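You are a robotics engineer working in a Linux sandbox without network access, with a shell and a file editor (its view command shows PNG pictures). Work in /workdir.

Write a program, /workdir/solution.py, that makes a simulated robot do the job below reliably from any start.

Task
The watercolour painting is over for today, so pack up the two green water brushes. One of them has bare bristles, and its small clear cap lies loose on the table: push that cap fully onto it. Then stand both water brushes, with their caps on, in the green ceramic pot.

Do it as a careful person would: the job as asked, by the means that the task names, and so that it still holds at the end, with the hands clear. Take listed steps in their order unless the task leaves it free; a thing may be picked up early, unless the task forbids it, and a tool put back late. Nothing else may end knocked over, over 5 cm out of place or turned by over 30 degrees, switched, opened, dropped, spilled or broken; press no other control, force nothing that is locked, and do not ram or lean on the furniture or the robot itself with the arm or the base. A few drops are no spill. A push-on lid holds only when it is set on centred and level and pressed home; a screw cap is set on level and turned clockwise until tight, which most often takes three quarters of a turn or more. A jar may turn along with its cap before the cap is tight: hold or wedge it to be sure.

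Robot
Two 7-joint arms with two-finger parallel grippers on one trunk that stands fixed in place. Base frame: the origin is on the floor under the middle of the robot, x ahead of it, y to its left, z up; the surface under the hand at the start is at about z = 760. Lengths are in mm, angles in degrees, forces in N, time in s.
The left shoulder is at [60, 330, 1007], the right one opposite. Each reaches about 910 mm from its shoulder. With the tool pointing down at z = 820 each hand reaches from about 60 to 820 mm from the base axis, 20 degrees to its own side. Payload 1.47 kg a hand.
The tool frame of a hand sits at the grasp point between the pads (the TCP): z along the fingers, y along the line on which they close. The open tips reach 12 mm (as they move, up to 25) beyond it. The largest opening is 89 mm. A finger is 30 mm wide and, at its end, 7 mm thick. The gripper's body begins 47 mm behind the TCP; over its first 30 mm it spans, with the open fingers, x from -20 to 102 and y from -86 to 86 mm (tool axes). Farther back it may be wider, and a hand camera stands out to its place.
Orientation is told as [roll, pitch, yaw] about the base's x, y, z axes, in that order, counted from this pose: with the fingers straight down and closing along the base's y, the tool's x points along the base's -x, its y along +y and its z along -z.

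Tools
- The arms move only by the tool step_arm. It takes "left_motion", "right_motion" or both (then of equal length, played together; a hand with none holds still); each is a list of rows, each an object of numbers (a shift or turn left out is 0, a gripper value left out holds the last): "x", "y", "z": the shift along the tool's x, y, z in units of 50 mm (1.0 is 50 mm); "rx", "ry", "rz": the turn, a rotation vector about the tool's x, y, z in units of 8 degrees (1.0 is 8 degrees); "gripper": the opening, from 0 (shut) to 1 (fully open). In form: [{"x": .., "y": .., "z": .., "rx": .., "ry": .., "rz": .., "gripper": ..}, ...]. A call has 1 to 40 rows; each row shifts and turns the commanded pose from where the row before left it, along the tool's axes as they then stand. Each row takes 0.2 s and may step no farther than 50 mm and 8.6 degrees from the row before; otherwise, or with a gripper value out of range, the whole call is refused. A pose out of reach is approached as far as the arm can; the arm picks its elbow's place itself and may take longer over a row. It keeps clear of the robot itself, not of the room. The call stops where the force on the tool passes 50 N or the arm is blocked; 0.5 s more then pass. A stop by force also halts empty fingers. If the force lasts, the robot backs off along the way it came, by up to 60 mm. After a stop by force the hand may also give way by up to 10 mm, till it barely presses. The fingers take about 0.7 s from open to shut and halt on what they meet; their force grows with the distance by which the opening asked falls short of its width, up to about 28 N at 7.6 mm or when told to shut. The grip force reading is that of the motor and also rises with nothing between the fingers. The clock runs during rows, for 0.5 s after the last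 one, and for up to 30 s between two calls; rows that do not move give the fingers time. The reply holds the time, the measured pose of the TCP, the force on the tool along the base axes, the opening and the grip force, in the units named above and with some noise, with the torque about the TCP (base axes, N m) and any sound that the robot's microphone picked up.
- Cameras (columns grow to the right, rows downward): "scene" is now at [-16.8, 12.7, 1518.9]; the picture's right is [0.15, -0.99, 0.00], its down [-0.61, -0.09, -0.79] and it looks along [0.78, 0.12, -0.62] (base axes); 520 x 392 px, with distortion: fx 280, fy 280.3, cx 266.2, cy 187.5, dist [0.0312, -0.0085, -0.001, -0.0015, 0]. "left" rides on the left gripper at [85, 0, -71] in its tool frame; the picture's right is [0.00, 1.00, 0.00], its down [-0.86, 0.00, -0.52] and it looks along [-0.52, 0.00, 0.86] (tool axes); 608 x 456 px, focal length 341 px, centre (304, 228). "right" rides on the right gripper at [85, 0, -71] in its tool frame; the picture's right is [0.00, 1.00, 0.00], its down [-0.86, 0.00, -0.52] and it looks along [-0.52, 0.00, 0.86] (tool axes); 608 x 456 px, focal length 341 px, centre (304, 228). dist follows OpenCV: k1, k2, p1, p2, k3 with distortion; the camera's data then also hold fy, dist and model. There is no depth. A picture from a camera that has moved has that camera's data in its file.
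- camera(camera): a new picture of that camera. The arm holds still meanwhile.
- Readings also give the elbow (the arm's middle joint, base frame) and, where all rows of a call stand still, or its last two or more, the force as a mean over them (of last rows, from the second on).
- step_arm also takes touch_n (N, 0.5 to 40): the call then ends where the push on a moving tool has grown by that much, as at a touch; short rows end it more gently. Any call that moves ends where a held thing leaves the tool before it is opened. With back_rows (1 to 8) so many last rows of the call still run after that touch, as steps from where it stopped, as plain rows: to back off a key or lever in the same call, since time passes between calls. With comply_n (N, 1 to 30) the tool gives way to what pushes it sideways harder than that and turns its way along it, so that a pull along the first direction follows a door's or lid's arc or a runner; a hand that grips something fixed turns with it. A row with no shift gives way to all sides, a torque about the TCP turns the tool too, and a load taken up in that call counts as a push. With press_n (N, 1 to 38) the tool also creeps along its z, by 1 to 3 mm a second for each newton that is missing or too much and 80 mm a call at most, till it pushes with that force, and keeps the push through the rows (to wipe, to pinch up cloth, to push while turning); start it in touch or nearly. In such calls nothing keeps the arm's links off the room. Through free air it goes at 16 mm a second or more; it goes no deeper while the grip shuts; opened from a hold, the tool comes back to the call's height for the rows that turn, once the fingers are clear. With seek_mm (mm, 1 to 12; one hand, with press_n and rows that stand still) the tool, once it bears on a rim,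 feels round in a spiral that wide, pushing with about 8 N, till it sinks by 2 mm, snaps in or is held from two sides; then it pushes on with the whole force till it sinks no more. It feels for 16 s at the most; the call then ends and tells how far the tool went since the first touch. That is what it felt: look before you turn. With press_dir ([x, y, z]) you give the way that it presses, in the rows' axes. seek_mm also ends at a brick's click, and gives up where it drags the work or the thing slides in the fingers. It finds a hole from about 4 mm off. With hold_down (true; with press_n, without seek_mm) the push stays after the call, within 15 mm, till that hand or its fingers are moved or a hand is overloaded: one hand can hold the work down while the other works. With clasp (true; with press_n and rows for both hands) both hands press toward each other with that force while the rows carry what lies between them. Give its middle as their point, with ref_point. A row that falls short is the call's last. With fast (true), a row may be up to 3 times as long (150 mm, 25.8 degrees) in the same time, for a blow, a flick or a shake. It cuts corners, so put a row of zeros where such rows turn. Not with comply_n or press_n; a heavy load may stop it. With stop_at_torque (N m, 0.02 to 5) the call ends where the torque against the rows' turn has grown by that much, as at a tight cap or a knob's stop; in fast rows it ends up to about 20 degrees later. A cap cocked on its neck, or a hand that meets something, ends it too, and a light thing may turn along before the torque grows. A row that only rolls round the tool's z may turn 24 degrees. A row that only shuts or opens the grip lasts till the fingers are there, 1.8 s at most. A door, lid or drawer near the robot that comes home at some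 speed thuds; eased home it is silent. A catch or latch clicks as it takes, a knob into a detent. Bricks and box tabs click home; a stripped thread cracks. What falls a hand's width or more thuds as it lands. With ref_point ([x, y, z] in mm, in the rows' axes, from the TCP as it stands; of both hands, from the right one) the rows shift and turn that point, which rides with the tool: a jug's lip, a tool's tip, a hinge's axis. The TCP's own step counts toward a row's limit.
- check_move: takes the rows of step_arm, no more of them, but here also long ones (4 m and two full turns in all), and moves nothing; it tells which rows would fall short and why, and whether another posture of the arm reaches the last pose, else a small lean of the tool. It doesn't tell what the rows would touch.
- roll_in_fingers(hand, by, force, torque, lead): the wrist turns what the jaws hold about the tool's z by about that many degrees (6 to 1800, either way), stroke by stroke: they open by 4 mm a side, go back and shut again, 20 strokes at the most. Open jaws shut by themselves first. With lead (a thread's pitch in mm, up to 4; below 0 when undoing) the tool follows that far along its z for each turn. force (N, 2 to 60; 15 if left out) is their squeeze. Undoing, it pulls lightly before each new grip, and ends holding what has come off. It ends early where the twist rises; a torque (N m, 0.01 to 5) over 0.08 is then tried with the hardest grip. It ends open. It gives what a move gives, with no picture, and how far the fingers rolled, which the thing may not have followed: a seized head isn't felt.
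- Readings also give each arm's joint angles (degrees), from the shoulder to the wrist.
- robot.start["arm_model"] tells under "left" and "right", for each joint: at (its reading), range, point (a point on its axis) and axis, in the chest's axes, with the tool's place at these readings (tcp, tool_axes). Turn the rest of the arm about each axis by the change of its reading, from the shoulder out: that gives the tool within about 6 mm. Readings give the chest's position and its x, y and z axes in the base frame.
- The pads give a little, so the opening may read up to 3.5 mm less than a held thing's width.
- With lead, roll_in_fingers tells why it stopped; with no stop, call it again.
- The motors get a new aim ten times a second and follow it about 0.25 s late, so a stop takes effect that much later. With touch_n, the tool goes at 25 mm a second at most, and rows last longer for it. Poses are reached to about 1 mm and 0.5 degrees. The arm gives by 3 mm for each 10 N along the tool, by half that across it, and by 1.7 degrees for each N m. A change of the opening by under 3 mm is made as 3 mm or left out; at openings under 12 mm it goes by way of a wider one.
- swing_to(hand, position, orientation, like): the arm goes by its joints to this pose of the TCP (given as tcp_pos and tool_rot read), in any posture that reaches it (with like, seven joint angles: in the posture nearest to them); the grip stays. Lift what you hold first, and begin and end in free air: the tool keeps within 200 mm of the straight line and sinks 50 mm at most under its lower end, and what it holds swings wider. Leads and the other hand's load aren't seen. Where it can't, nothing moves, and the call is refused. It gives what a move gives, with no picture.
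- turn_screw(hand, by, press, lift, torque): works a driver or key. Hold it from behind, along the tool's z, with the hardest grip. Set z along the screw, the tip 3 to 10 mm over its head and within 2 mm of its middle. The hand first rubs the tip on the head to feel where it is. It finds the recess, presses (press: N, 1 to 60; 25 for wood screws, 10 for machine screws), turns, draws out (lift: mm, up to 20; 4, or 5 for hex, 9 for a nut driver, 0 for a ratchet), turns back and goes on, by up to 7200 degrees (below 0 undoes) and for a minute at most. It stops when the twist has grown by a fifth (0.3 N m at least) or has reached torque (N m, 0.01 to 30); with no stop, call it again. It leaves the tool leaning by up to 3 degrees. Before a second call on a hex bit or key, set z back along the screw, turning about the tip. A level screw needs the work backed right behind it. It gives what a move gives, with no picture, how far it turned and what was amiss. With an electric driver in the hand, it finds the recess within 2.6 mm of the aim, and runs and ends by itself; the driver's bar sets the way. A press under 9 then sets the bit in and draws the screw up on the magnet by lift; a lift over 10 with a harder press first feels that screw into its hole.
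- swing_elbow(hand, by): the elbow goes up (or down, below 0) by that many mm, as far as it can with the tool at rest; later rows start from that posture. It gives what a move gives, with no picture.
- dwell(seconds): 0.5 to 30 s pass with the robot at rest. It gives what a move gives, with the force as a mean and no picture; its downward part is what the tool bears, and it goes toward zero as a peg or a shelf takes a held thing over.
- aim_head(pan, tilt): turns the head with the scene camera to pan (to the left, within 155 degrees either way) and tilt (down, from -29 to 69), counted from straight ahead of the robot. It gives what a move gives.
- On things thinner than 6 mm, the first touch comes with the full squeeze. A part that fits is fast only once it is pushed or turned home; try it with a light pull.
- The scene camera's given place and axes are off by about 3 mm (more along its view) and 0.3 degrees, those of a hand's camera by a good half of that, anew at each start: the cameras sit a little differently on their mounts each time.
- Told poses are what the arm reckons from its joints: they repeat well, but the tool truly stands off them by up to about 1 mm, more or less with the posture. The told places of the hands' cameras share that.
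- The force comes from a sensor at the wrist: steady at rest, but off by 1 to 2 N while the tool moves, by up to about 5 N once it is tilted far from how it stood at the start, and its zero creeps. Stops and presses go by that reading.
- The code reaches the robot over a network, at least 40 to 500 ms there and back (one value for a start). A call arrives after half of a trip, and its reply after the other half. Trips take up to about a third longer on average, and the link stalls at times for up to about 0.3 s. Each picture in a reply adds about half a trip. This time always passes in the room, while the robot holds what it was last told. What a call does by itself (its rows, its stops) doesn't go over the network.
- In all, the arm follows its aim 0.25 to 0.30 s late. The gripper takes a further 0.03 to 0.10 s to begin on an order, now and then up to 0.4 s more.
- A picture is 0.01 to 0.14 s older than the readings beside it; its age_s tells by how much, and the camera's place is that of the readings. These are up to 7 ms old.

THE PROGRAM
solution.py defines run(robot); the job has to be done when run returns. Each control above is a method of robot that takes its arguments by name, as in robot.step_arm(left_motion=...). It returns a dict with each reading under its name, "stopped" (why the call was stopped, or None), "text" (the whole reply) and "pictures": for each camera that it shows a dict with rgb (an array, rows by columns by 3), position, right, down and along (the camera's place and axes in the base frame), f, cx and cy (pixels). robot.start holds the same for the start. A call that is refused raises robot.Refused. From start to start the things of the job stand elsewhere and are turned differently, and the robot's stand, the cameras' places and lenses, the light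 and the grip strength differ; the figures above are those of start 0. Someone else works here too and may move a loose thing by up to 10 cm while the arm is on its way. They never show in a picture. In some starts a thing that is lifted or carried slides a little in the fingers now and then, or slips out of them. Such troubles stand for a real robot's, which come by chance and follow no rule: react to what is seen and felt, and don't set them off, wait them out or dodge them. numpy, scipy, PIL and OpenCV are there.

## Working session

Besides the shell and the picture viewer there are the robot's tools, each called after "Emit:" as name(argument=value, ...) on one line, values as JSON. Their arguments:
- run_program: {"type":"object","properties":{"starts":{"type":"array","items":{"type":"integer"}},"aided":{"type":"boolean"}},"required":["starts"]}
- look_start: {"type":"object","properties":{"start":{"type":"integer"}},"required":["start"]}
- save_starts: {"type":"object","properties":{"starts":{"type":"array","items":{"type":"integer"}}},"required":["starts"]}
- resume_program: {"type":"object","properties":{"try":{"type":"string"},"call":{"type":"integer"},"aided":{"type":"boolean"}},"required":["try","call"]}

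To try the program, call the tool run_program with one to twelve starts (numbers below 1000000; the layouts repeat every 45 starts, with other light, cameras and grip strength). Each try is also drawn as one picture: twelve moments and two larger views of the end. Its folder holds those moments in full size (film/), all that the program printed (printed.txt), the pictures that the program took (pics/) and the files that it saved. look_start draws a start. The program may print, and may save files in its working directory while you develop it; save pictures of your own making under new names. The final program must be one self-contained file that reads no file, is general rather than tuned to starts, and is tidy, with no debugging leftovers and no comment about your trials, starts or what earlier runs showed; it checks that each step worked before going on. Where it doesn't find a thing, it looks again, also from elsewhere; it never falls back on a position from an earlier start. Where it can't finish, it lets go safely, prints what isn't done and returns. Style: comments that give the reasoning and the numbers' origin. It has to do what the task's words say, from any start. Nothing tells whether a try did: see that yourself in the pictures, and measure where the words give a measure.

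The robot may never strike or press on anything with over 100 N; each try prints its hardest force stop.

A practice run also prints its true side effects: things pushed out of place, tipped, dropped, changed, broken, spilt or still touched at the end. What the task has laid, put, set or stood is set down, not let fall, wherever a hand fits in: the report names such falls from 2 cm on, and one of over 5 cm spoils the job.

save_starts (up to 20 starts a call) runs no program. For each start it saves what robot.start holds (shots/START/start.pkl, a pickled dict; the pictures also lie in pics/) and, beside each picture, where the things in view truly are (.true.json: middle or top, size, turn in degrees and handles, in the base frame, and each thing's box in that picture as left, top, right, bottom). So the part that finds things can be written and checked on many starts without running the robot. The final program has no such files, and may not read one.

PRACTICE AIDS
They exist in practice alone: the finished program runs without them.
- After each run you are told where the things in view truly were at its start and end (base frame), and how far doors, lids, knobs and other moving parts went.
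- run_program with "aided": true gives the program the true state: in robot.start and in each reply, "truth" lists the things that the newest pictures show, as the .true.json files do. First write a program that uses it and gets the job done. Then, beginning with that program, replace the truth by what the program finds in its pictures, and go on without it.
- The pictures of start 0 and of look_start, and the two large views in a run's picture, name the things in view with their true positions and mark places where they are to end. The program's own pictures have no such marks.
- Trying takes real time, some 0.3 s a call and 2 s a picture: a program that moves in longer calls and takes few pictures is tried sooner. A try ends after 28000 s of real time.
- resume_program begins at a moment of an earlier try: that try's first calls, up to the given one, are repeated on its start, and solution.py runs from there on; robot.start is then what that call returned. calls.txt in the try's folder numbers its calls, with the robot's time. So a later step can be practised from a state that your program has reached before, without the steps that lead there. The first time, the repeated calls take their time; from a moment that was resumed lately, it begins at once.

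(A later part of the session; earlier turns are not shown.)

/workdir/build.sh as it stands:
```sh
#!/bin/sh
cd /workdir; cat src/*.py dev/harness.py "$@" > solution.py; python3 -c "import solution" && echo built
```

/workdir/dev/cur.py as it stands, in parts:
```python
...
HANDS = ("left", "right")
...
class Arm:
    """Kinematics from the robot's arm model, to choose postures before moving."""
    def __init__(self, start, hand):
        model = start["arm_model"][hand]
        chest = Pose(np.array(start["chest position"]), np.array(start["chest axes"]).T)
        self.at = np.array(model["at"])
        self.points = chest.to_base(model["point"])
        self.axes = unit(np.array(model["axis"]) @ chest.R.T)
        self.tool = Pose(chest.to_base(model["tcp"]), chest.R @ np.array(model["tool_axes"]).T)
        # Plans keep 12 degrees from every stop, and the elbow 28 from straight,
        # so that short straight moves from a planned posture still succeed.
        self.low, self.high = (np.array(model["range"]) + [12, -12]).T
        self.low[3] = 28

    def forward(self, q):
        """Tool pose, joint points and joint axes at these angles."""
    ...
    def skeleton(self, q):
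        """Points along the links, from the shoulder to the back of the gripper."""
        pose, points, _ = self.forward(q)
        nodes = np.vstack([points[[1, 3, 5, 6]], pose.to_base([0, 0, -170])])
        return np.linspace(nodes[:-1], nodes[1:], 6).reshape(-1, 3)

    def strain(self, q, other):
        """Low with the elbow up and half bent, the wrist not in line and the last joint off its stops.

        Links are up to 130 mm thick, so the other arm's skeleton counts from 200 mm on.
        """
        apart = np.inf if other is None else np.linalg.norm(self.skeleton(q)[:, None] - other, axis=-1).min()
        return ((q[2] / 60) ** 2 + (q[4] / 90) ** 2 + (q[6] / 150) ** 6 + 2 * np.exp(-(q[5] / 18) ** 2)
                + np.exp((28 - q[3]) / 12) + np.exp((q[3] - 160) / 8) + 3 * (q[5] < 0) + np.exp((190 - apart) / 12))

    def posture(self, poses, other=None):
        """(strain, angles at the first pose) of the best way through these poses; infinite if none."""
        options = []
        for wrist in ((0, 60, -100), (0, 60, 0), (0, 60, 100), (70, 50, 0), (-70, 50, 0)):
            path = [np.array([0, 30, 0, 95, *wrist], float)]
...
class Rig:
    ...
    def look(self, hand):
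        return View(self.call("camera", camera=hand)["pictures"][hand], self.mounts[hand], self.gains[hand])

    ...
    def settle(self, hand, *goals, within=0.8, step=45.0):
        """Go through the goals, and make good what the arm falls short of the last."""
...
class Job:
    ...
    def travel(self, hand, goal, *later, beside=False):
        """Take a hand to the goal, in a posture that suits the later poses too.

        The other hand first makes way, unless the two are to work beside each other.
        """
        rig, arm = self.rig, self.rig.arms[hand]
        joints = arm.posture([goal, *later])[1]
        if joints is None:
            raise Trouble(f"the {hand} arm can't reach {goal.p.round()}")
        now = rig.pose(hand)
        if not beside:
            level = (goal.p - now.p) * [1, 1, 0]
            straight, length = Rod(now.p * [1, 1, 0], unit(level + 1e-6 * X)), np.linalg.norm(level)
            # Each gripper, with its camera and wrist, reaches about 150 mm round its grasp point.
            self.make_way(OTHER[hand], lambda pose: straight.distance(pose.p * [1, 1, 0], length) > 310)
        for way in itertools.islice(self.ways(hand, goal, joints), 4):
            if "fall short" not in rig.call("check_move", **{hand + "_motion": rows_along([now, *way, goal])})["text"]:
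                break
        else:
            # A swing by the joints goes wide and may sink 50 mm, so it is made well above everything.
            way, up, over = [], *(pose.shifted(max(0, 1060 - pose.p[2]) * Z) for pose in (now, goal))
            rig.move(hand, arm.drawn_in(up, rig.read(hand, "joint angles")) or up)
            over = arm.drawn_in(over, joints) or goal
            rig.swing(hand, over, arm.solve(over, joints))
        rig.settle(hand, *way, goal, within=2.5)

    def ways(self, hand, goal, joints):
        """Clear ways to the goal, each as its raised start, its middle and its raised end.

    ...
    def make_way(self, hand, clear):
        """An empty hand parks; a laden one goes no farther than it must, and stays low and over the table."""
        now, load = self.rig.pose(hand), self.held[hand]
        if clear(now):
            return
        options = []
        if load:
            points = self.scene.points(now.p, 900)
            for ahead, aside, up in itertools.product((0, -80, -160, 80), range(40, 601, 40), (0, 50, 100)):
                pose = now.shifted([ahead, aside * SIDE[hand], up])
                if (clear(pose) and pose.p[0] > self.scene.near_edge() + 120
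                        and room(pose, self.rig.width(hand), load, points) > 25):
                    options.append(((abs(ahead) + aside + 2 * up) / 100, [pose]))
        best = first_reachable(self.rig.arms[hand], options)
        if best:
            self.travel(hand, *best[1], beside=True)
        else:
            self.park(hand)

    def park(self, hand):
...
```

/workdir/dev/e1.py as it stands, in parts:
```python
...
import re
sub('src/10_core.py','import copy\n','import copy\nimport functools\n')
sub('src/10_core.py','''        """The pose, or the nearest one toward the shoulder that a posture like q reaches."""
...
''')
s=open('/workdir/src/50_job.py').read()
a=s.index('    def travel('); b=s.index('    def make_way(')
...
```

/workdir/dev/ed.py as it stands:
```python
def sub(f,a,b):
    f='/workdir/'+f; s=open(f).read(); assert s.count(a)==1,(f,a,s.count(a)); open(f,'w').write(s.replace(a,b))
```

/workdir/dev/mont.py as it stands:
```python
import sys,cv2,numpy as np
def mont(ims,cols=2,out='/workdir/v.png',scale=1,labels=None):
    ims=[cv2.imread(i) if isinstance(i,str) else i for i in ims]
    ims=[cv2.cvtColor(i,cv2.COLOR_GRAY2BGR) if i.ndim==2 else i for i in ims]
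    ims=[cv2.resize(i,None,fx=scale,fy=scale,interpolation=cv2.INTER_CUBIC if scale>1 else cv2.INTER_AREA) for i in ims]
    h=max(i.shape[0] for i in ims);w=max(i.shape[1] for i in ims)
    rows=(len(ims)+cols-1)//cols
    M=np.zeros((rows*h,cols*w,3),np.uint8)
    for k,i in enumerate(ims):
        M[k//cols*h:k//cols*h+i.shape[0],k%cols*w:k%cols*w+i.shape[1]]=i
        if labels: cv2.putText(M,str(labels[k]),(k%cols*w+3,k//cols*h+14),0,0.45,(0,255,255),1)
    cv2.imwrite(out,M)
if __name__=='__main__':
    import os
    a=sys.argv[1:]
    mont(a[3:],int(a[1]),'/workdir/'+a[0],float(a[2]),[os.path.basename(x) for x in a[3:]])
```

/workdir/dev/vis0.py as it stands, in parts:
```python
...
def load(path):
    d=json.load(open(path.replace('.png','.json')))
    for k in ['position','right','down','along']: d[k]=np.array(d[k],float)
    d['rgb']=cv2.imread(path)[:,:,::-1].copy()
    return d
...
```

View /workdir/v.png

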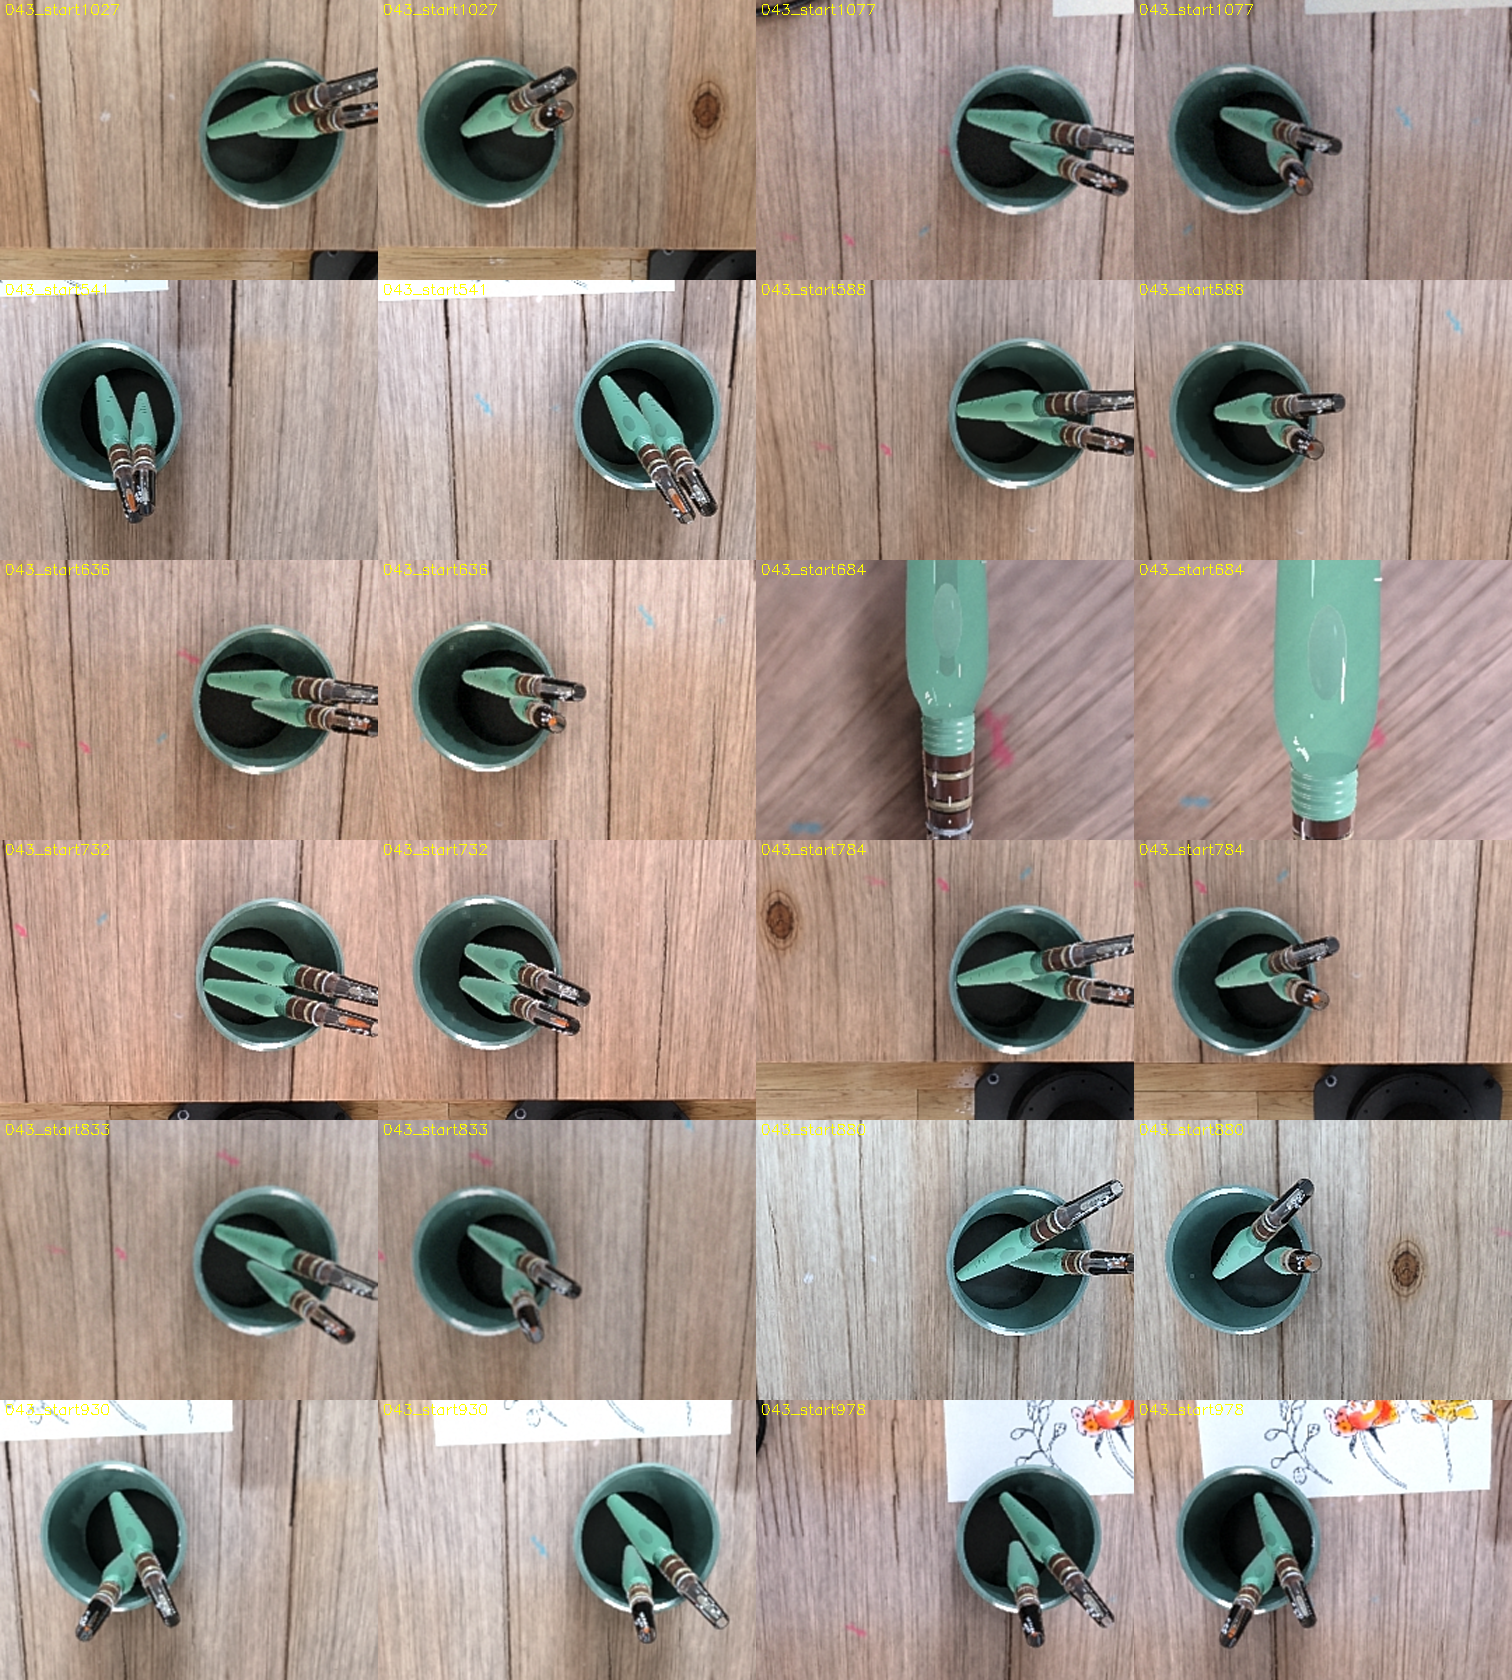

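```bash
cd /workdir; sed -n '190,262p' runs/043_start541/calls.txt | tr '\n' ';' | sed 's/ s step_arm/s/g'; echo; ls runs/043_start541/pics/*.png | xargs -n1 basename | tr '\n' ' '; cd runs/043_start541/pics; python3 ../../../dev/mont.py /workdir/v.png 4 0.62 $(ls *.png | tail -18 | head -12)
```

```text
190 267.4s;191 267.6 s camera;192 267.9 s check_move;193 270.8s;194 271.0 s camera;195 274.2s;196 280.3s;197 282.4s;198 283.4s;199 283.7 s check_move;200 288.2s;201 288.4 s check_move;202 292.5s;203 293.8s;204 294.0 s check_move;205 295.7s;206 295.9 s camera;207 296.1 s check_move;208 298.2s;209 298.4 s camera;210 300.9 s check_move;211 304.2s;212 305.3s;213 305.5 s camera;214 308.1s;215 309.2s;216 309.4 s camera;217 311.1s;218 312.2s;219 314.5s;220 315.6s;221 316.7s;222 317.8s;223 318.0 s camera;224 319.9 s check_move;225 323.6s;226 324.5 s check_move;227 329.2s;228 329.8 s check_move;229 332.7s;230 332.9 s camera;231 333.2 s check_move;232 336.1s;233 336.3 s camera;234 339.8s;235 348.1s;236 350.6s;237 351.7s;238 354.6s;239 354.9 s check_move;240 359.0s;241 359.2 s check_move;242 362.9s;243 363.1 s camera;244 363.4 s check_move;245 365.1s;246 365.2 s camera;247 367.8 s check_move;248 371.9s;249 373.0s;
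000_left.png 000_right.png 000_scene.png 004_left.png 007_left.png 013_left.png 017_left.png 020_left.png 024_left.png 028_right.png 032_right.png 035_right.png 039_right.png 042_right.png 046_right.png 050_left.png 054_left.png 058_right.png 061_right.png 066_left.png 070_left.png 081_left.png 097_left.png 100_left.png 105_right.png 111_right.png 121_right.png 126_left.png 130_left.png 138_left.png 148_left.png 149_right.png 152_left.png 166_left.png 167_right.png 198_left.png 199_right.png 209_left.png 210_right.png 224_right.png 227_left.png 240_right.png 244_right.png 248_left.png 251_left.png 259_left.png 267_right.png 270_left.png 281_right.png 284_right.png 
```

View /workdir/v.png

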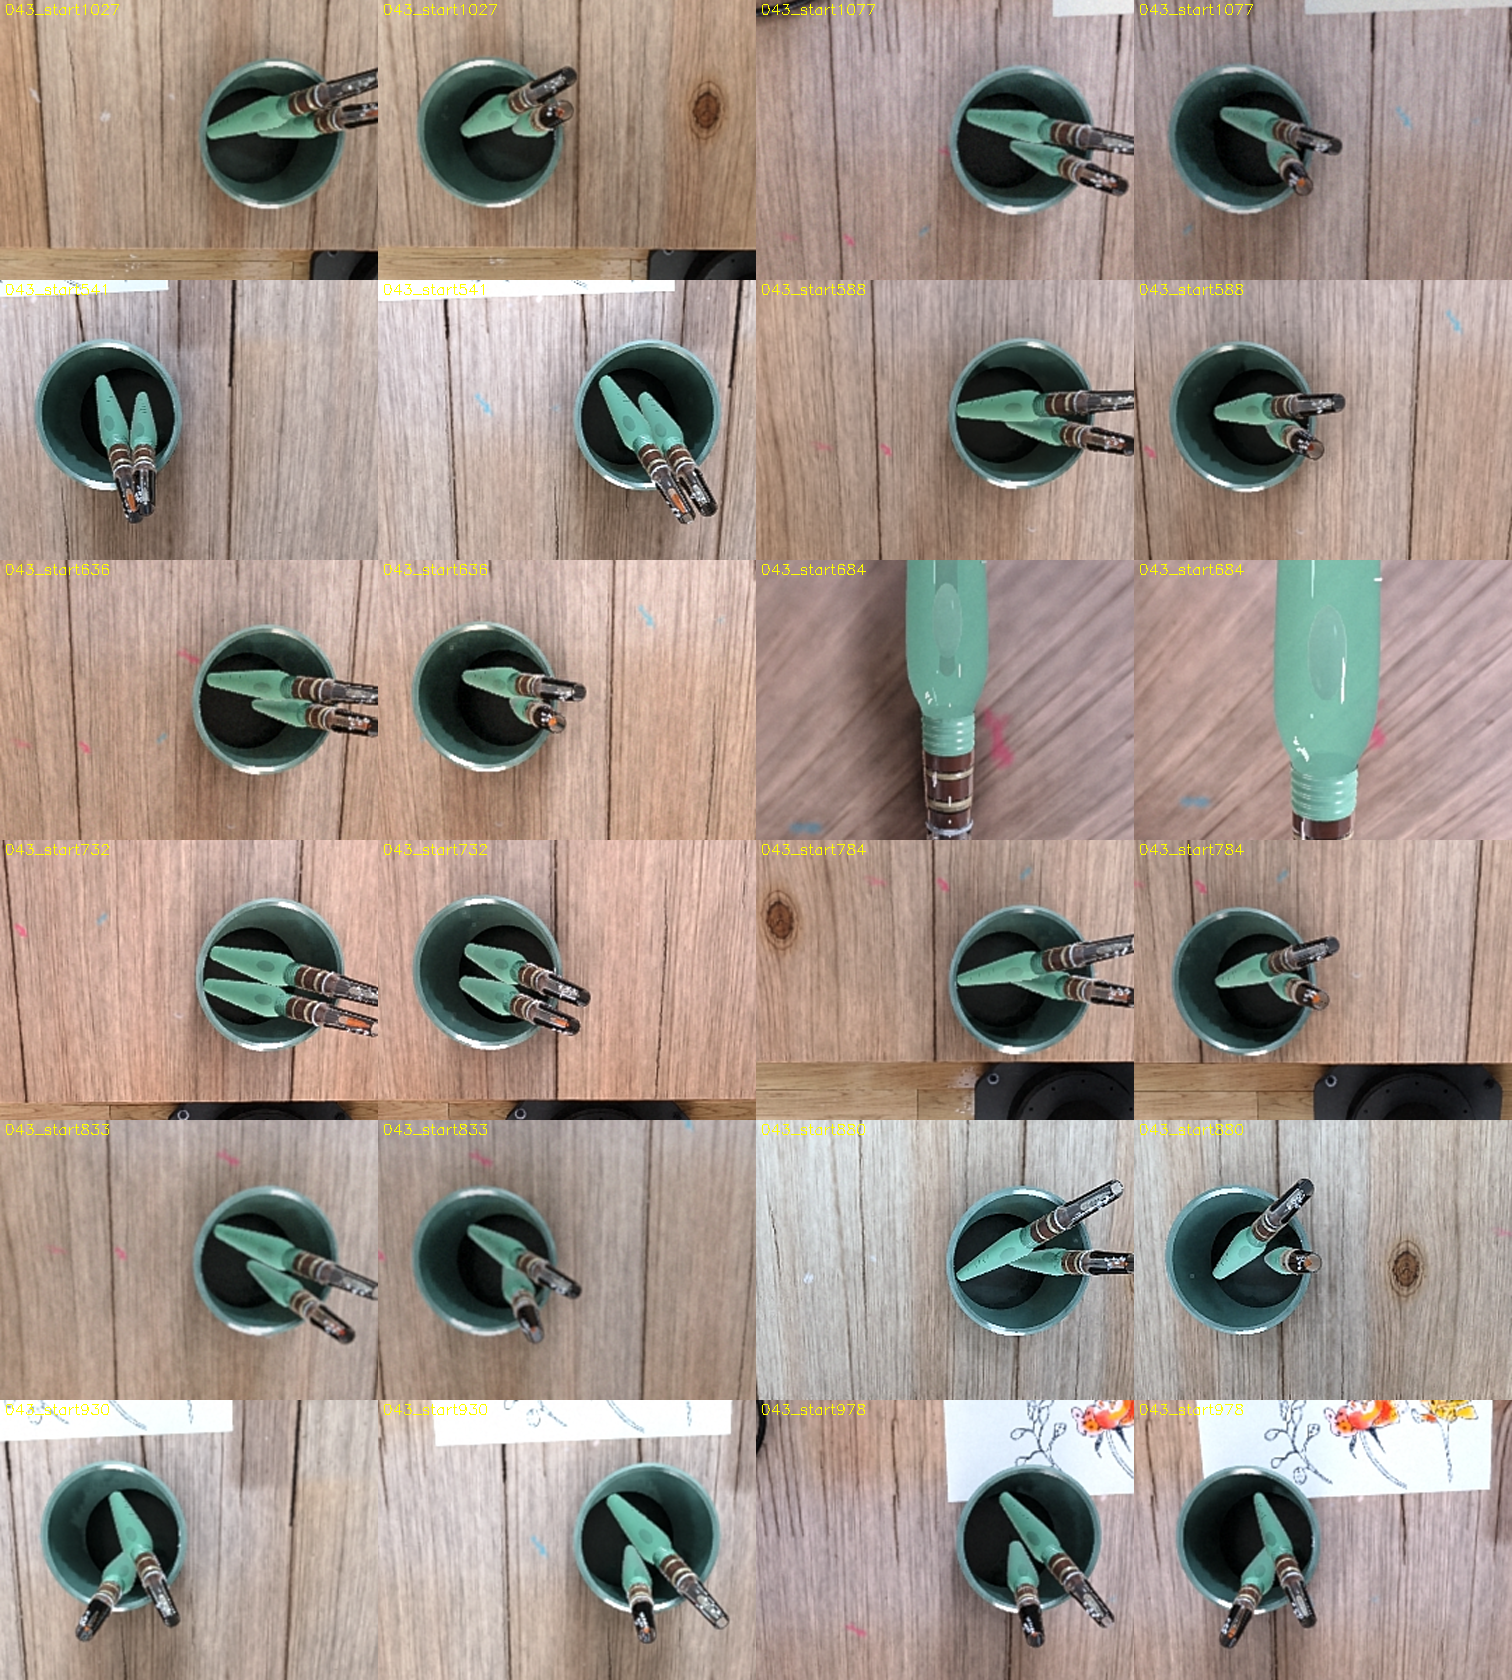

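```bash
cd /workdir; cat dev/mont.py; wc -l runs/043_start541/calls.txt; grep -c camera runs/043_start541/calls.txt; ls runs/043_start541/pics/*.png | wc -l; ls -la v.png; tail -n +225 runs/043_start541/calls.txt | tr '\n' ';'; cat runs/043_start541/printed.txt
```

```text
import sys,cv2,numpy as np
def mont(ims,cols=2,out='/workdir/v.png',scale=1,labels=None):
    ims=[cv2.imread(i) if isinstance(i,str) else i for i in ims]
    ims=[cv2.cvtColor(i,cv2.COLOR_GRAY2BGR) if i.ndim==2 else i for i in ims]
    ims=[cv2.resize(i,None,fx=scale,fy=scale,interpolation=cv2.INTER_CUBIC if scale>1 else cv2.INTER_AREA) for i in ims]
    h=max(i.shape[0] for i in ims);w=max(i.shape[1] for i in ims)
    rows=(len(ims)+cols-1)//cols
    M=np.zeros((rows*h,cols*w,3),np.uint8)
    for k,i in enumerate(ims):
        M[k//cols*h:k//cols*h+i.shape[0],k%cols*w:k%cols*w+i.shape[1]]=i
        if labels: cv2.putText(M,str(labels[k]),(k%cols*w+3,k//cols*h+14),0,0.45,(0,255,255),1)
    cv2.imwrite(out,M)
if __name__=='__main__':
    import os
    a=sys.argv[1:]
    mont(a[3:],int(a[1]),'/workdir/'+a[0],float(a[2]),[os.path.basename(x) for x in a[3:]])
249 runs/043_start541/calls.txt
47
50
-rw-r--r-- 1 agent agent 4763607 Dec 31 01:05 v.png
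225 323.6 s step_arm;226 324.5 s check_move;227 329.2 s step_arm;228 329.8 s check_move;229 332.7 s step_arm;230 332.9 s camera;231 333.2 s check_move;232 336.1 s step_arm;233 336.3 s camera;234 339.8 s step_arm;235 348.1 s step_arm;236 350.6 s step_arm;237 351.7 s step_arm;238 354.6 s step_arm;239 354.9 s check_move;240 359.0 s step_arm;241 359.2 s check_move;242 362.9 s step_arm;243 363.1 s camera;244 363.4 s check_move;245 365.1 s step_arm;246 365.2 s camera;247 367.8 s check_move;248 371.9 s step_arm;249 373.0 s step_arm;Trying again: the brush did not get down to the pot's floor.
```

```bash
cd /workdir; cp -r src dev/src_043; cat > /tmp/e.py <<'E'
import sys; sys.path.insert(0,'dev')
from ed import sub
sub('src/10_core.py','''        self.low[3] = 28
''','''        self.low[3] = 28
        self.balked = []  # postures that it failed to get to, so that the next plan differs
''')
sub('src/10_core.py','''        Links are up to 130 mm thick, so the other arm's skeleton counts from 200 mm on.
        """
        apart = np.inf if other is None else np.linalg.norm(self.skeleton(q)[:, None] - other, axis=-1).min()
        return ((q[2] / 60) ** 2 + (q[4] / 90) ** 2 + (q[6] / 150) ** 6 + 2 * np.exp(-(q[5] / 18) ** 2)
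                + np.exp((28 - q[3]) / 12) + np.exp((q[3] - 160) / 8) + 3 * (q[5] < 0) + np.exp((190 - apart) / 12))
''','''        Links are up to 130 mm thick, so the other arm's skeleton counts from 200 mm on.
        The chest lies behind the shoulders, which are at x = 60, so the wrist has to stay ahead of those.
        """
        links = self.skeleton(q)
        apart = np.inf if other is None else np.linalg.norm(links[:, None] - other, axis=-1).min()
        awkward = ((q[2] / 60) ** 2 + (q[4] / 90) ** 2 + (q[6] / 150) ** 6 + 2 * np.exp(-(q[5] / 18) ** 2)
                   + np.exp((28 - q[3]) / 12) + np.exp((q[3] - 160) / 8) + 3 * (q[5] < 0))
        crowded = np.exp((190 - apart) / 12) + np.exp((60 - links[-12:, 0].min()) / 25)
        return awkward + crowded + sum(2 * np.exp(-np.abs(q - failed).max() / 15) for failed in self.balked)
''')
sub('src/50_job.py','''        for way in itertools.islice(self.ways(hand, goal, joints), 4):
''','''        arm.balked.append(joints)  # until it has got there
        for way in itertools.islice(self.ways(hand, goal, joints), 4):
''')
sub('src/50_job.py','''        rig.settle(hand, *way, goal, within=2.5)

''','''        rig.settle(hand, *way, goal, within=2.5)
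        arm.balked.pop()

''')
sub('src/70_pot.py','''        if best:
            self.travel(watcher, *best[1], beside=True)
            views.append(rig.look(watcher))
''','''        if best:
            with contextlib.suppress(Trouble):  # the brush goes in by touch, so it can do without
                self.travel(watcher, *best[1], beside=True)
                views.append(rig.look(watcher))
''')
E
python3 /tmp/e.py; cat src/*.py > dev/cur.py; cat > /tmp/t.py <<'E'
import sys,pickle,glob; sys.path.insert(0,'dev')
from cur import *
np.set_printoptions(suppress=True,precision=0,linewidth=170)
s0=pickle.load(open('shots/0/start.pkl','rb')); arms={h:Arm(s0,h) for h in HANDS}
q=np.array([71,-11,31,118,-31,82,-71.]); print(arms['right'].skeleton(q)[::3], arms['right'].forward(q)[0].p)
D=pickle.load(open('runs/045_start0/body.pkl','rb'))
R=[]
for h,p,q,t in D:
    bad="robot's body" in t; ok='every row' in t
    if bad or ok: R.append((arms[h].skeleton(q)[-12:,0].min(),bad,'no clear' in t,t))
edges=[-400,-100,-50,0,30,60,90,120,150,200,400]
for a,b in zip(edges,edges[1:]):
    s=[r for r in R if a<=r[0]<b]; print(a,b,len(s),sum(r[1] for r in s),sum(r[1] and r[2] for r in s))
for r in R:
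    if r[0]>30 and r[1] and r[2]: print(round(r[0]),r[3][:150])
E
python3 /tmp/t.py
```

```text
[[  60. -330. 1007.]
 [   4.   81. 1175.]
 [ -28.   25. 1250.]
 [   4. -195. 1289.]
 [  42. -331. 1185.]
 [  -3.   81. 1185.]
 [  -4.   67. 1194.]
 [ -36.   11. 1268.]] [  95.   79. 1056.]
-400 -100 95 15 12
-100 -50 50 7 6
-50 0 58 5 1
0 30 40 2 1
30 60 32 5 3
60 90 53 7 1
90 120 25 1 0
120 150 5 1 1
150 200 0 0 0
200 400 0 0 0
48 left hand would fall short: row 2 (row 2: the arm would meet the robot's body; short by 7.0 mm and 3.0 degrees; no clear posture reaches the last pose
48 left hand would fall short: row 2 (row 2: the arm would meet the robot's body; short by 45.0 mm and 27.0 degrees; no clear posture reaches the last po
46 left hand would fall short: row 2 (row 2: the arm would meet the robot's body; short by 42.0 mm and 5.0 degrees; no clear posture reaches the last pos
130 right hand would fall short: row 1, 2 (row 1: the arm would meet the robot's body; short by 443.0 mm and 91.0 degrees; no clear posture reaches the la
64 right hand would fall short: row 2 (row 2: the arm would meet the robot's body; short by 33.0 mm and 4.0 degrees; no clear posture reaches the last po
```

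```bash
cd /workdir; python3 - <<'E'
import sys; sys.path.insert(0,'dev')
from ed import sub
sub('src/10_core.py',"np.linspace(nodes[:-1], nodes[1:], 6).reshape(-1, 3)","np.linspace(nodes[:-1], nodes[1:], 6, axis=1).reshape(-1, 3)")
E
cat src/*.py > dev/cur.py; python3 /tmp/t.py
```

```text
[[  60. -330. 1007.]
 [  42. -331. 1185.]
 [  31. -332. 1303.]
 [  -9. -126. 1282.]
 [ -36.   11. 1268.]
 [ -12.   53. 1212.]
 [   4.   81. 1175.]
 [  -3.   81. 1185.]] [  95.   79. 1056.]
-400 -100 22 15 12
-100 -50 13 6 5
-50 0 17 3 2
0 30 18 1 1
30 60 23 3 3
60 90 32 0 0
90 120 33 2 1
120 150 43 4 0
150 200 72 4 0
200 400 85 5 1
48 left hand would fall short: row 2 (row 2: the arm would meet the robot's body; short by 7.0 mm and 3.0 degrees; no clear posture reaches the last pose
48 left hand would fall short: row 2 (row 2: the arm would meet the robot's body; short by 45.0 mm and 27.0 degrees; no clear posture reaches the last po
46 left hand would fall short: row 2 (row 2: the arm would meet the robot's body; short by 42.0 mm and 5.0 degrees; no clear posture reaches the last pos
328 right hand would fall short: row 1, 2 (row 1: the arm would meet the robot's body; short by 443.0 mm and 91.0 degrees; no clear posture reaches the la
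93 right hand would fall short: row 2 (row 2: the arm would meet the robot's body; short by 33.0 mm and 4.0 degrees; no clear posture reaches the last po
```

```bash
cd /workdir; cat > /tmp/t.py <<'E'
import glob,json
L={}
for f in glob.glob('shots/*/pics/*.true.json')+glob.glob('shots/*/*.true.json'):
    s=int(f.split('/')[1]); d=json.load(open(f)); d=d if isinstance(d,list) else d.get('things',d)
    for t in d:
        if t['name'] in('brush pot','painting water brush') and ('centre' in t or 'top' in t): L.setdefault(s%45,{})[t['name']]=[round(v) for v in (t.get('centre') or t.get('top'))[:2]]
for k in sorted(L): print(k,L[k].get('brush pot'),L[k].get('painting water brush'),end=' | ')
E
python3 /tmp/t.py; ./build.sh
```

```text
0 [544, 60] [702, -232] | 1 [452, -49] [602, -132] | 2 [560, 11] [702, -132] | 3 [391, 206] [602, -132] | 4 [514, 195] [652, -132] | 5 [566, -180] [652, -182] | 6 [451, 119] [652, -182] | 7 [332, 180] [652, -182] | 8 [468, 126] [652, -132] | 9 [278, 157] [602, -182] | 10 [496, 199] [602, -132] | 11 [549, 51] [652, -232] | 12 [429, 124] [702, -132] | 13 [585, -58] [652, -232] | 14 [345, 256] [602, -232] | 15 [396, 114] [652, -182] | 16 [638, 156] [702, -132] | 17 [600, 53] [702, -232] | 18 [421, -63] [702, -232] | 19 [345, 250] [652, -132] | 20 [510, 170] [702, -132] | 21 [520, -218] [702, -232] | 22 [328, 218] [652, -132] | 23 [409, 98] [652, -232] | 24 [369, 240] [602, -182] | 25 [397, 435] [652, -232] | 26 [501, 140] [702, -182] | 27 [565, 437] [702, -182] | 28 [621, 93] [702, -132] | 29 [422, 258] [652, -182] | 30 [516, -5] [652, -132] | 31 [357, 122] [652, -182] | 32 [462, 210] [602, -232] | 33 [554, 41] [652, -182] | 34 [495, 280] [652, -182] | 35 [392, 326] [652, -182] | 36 [407, -63] [652, -132] | 37 [371, 472] [652, -232] | 38 [380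, 0] [602, -182] | 39 [402, 158] [652, -182] | 40 [435, 373] [652, -182] | 41 [324, 248] [652, -182] | 42 [494, 72] [652, -232] | 43 [393, 169] [652, -132] | 44 [517, 239] [702, -232] | built
```

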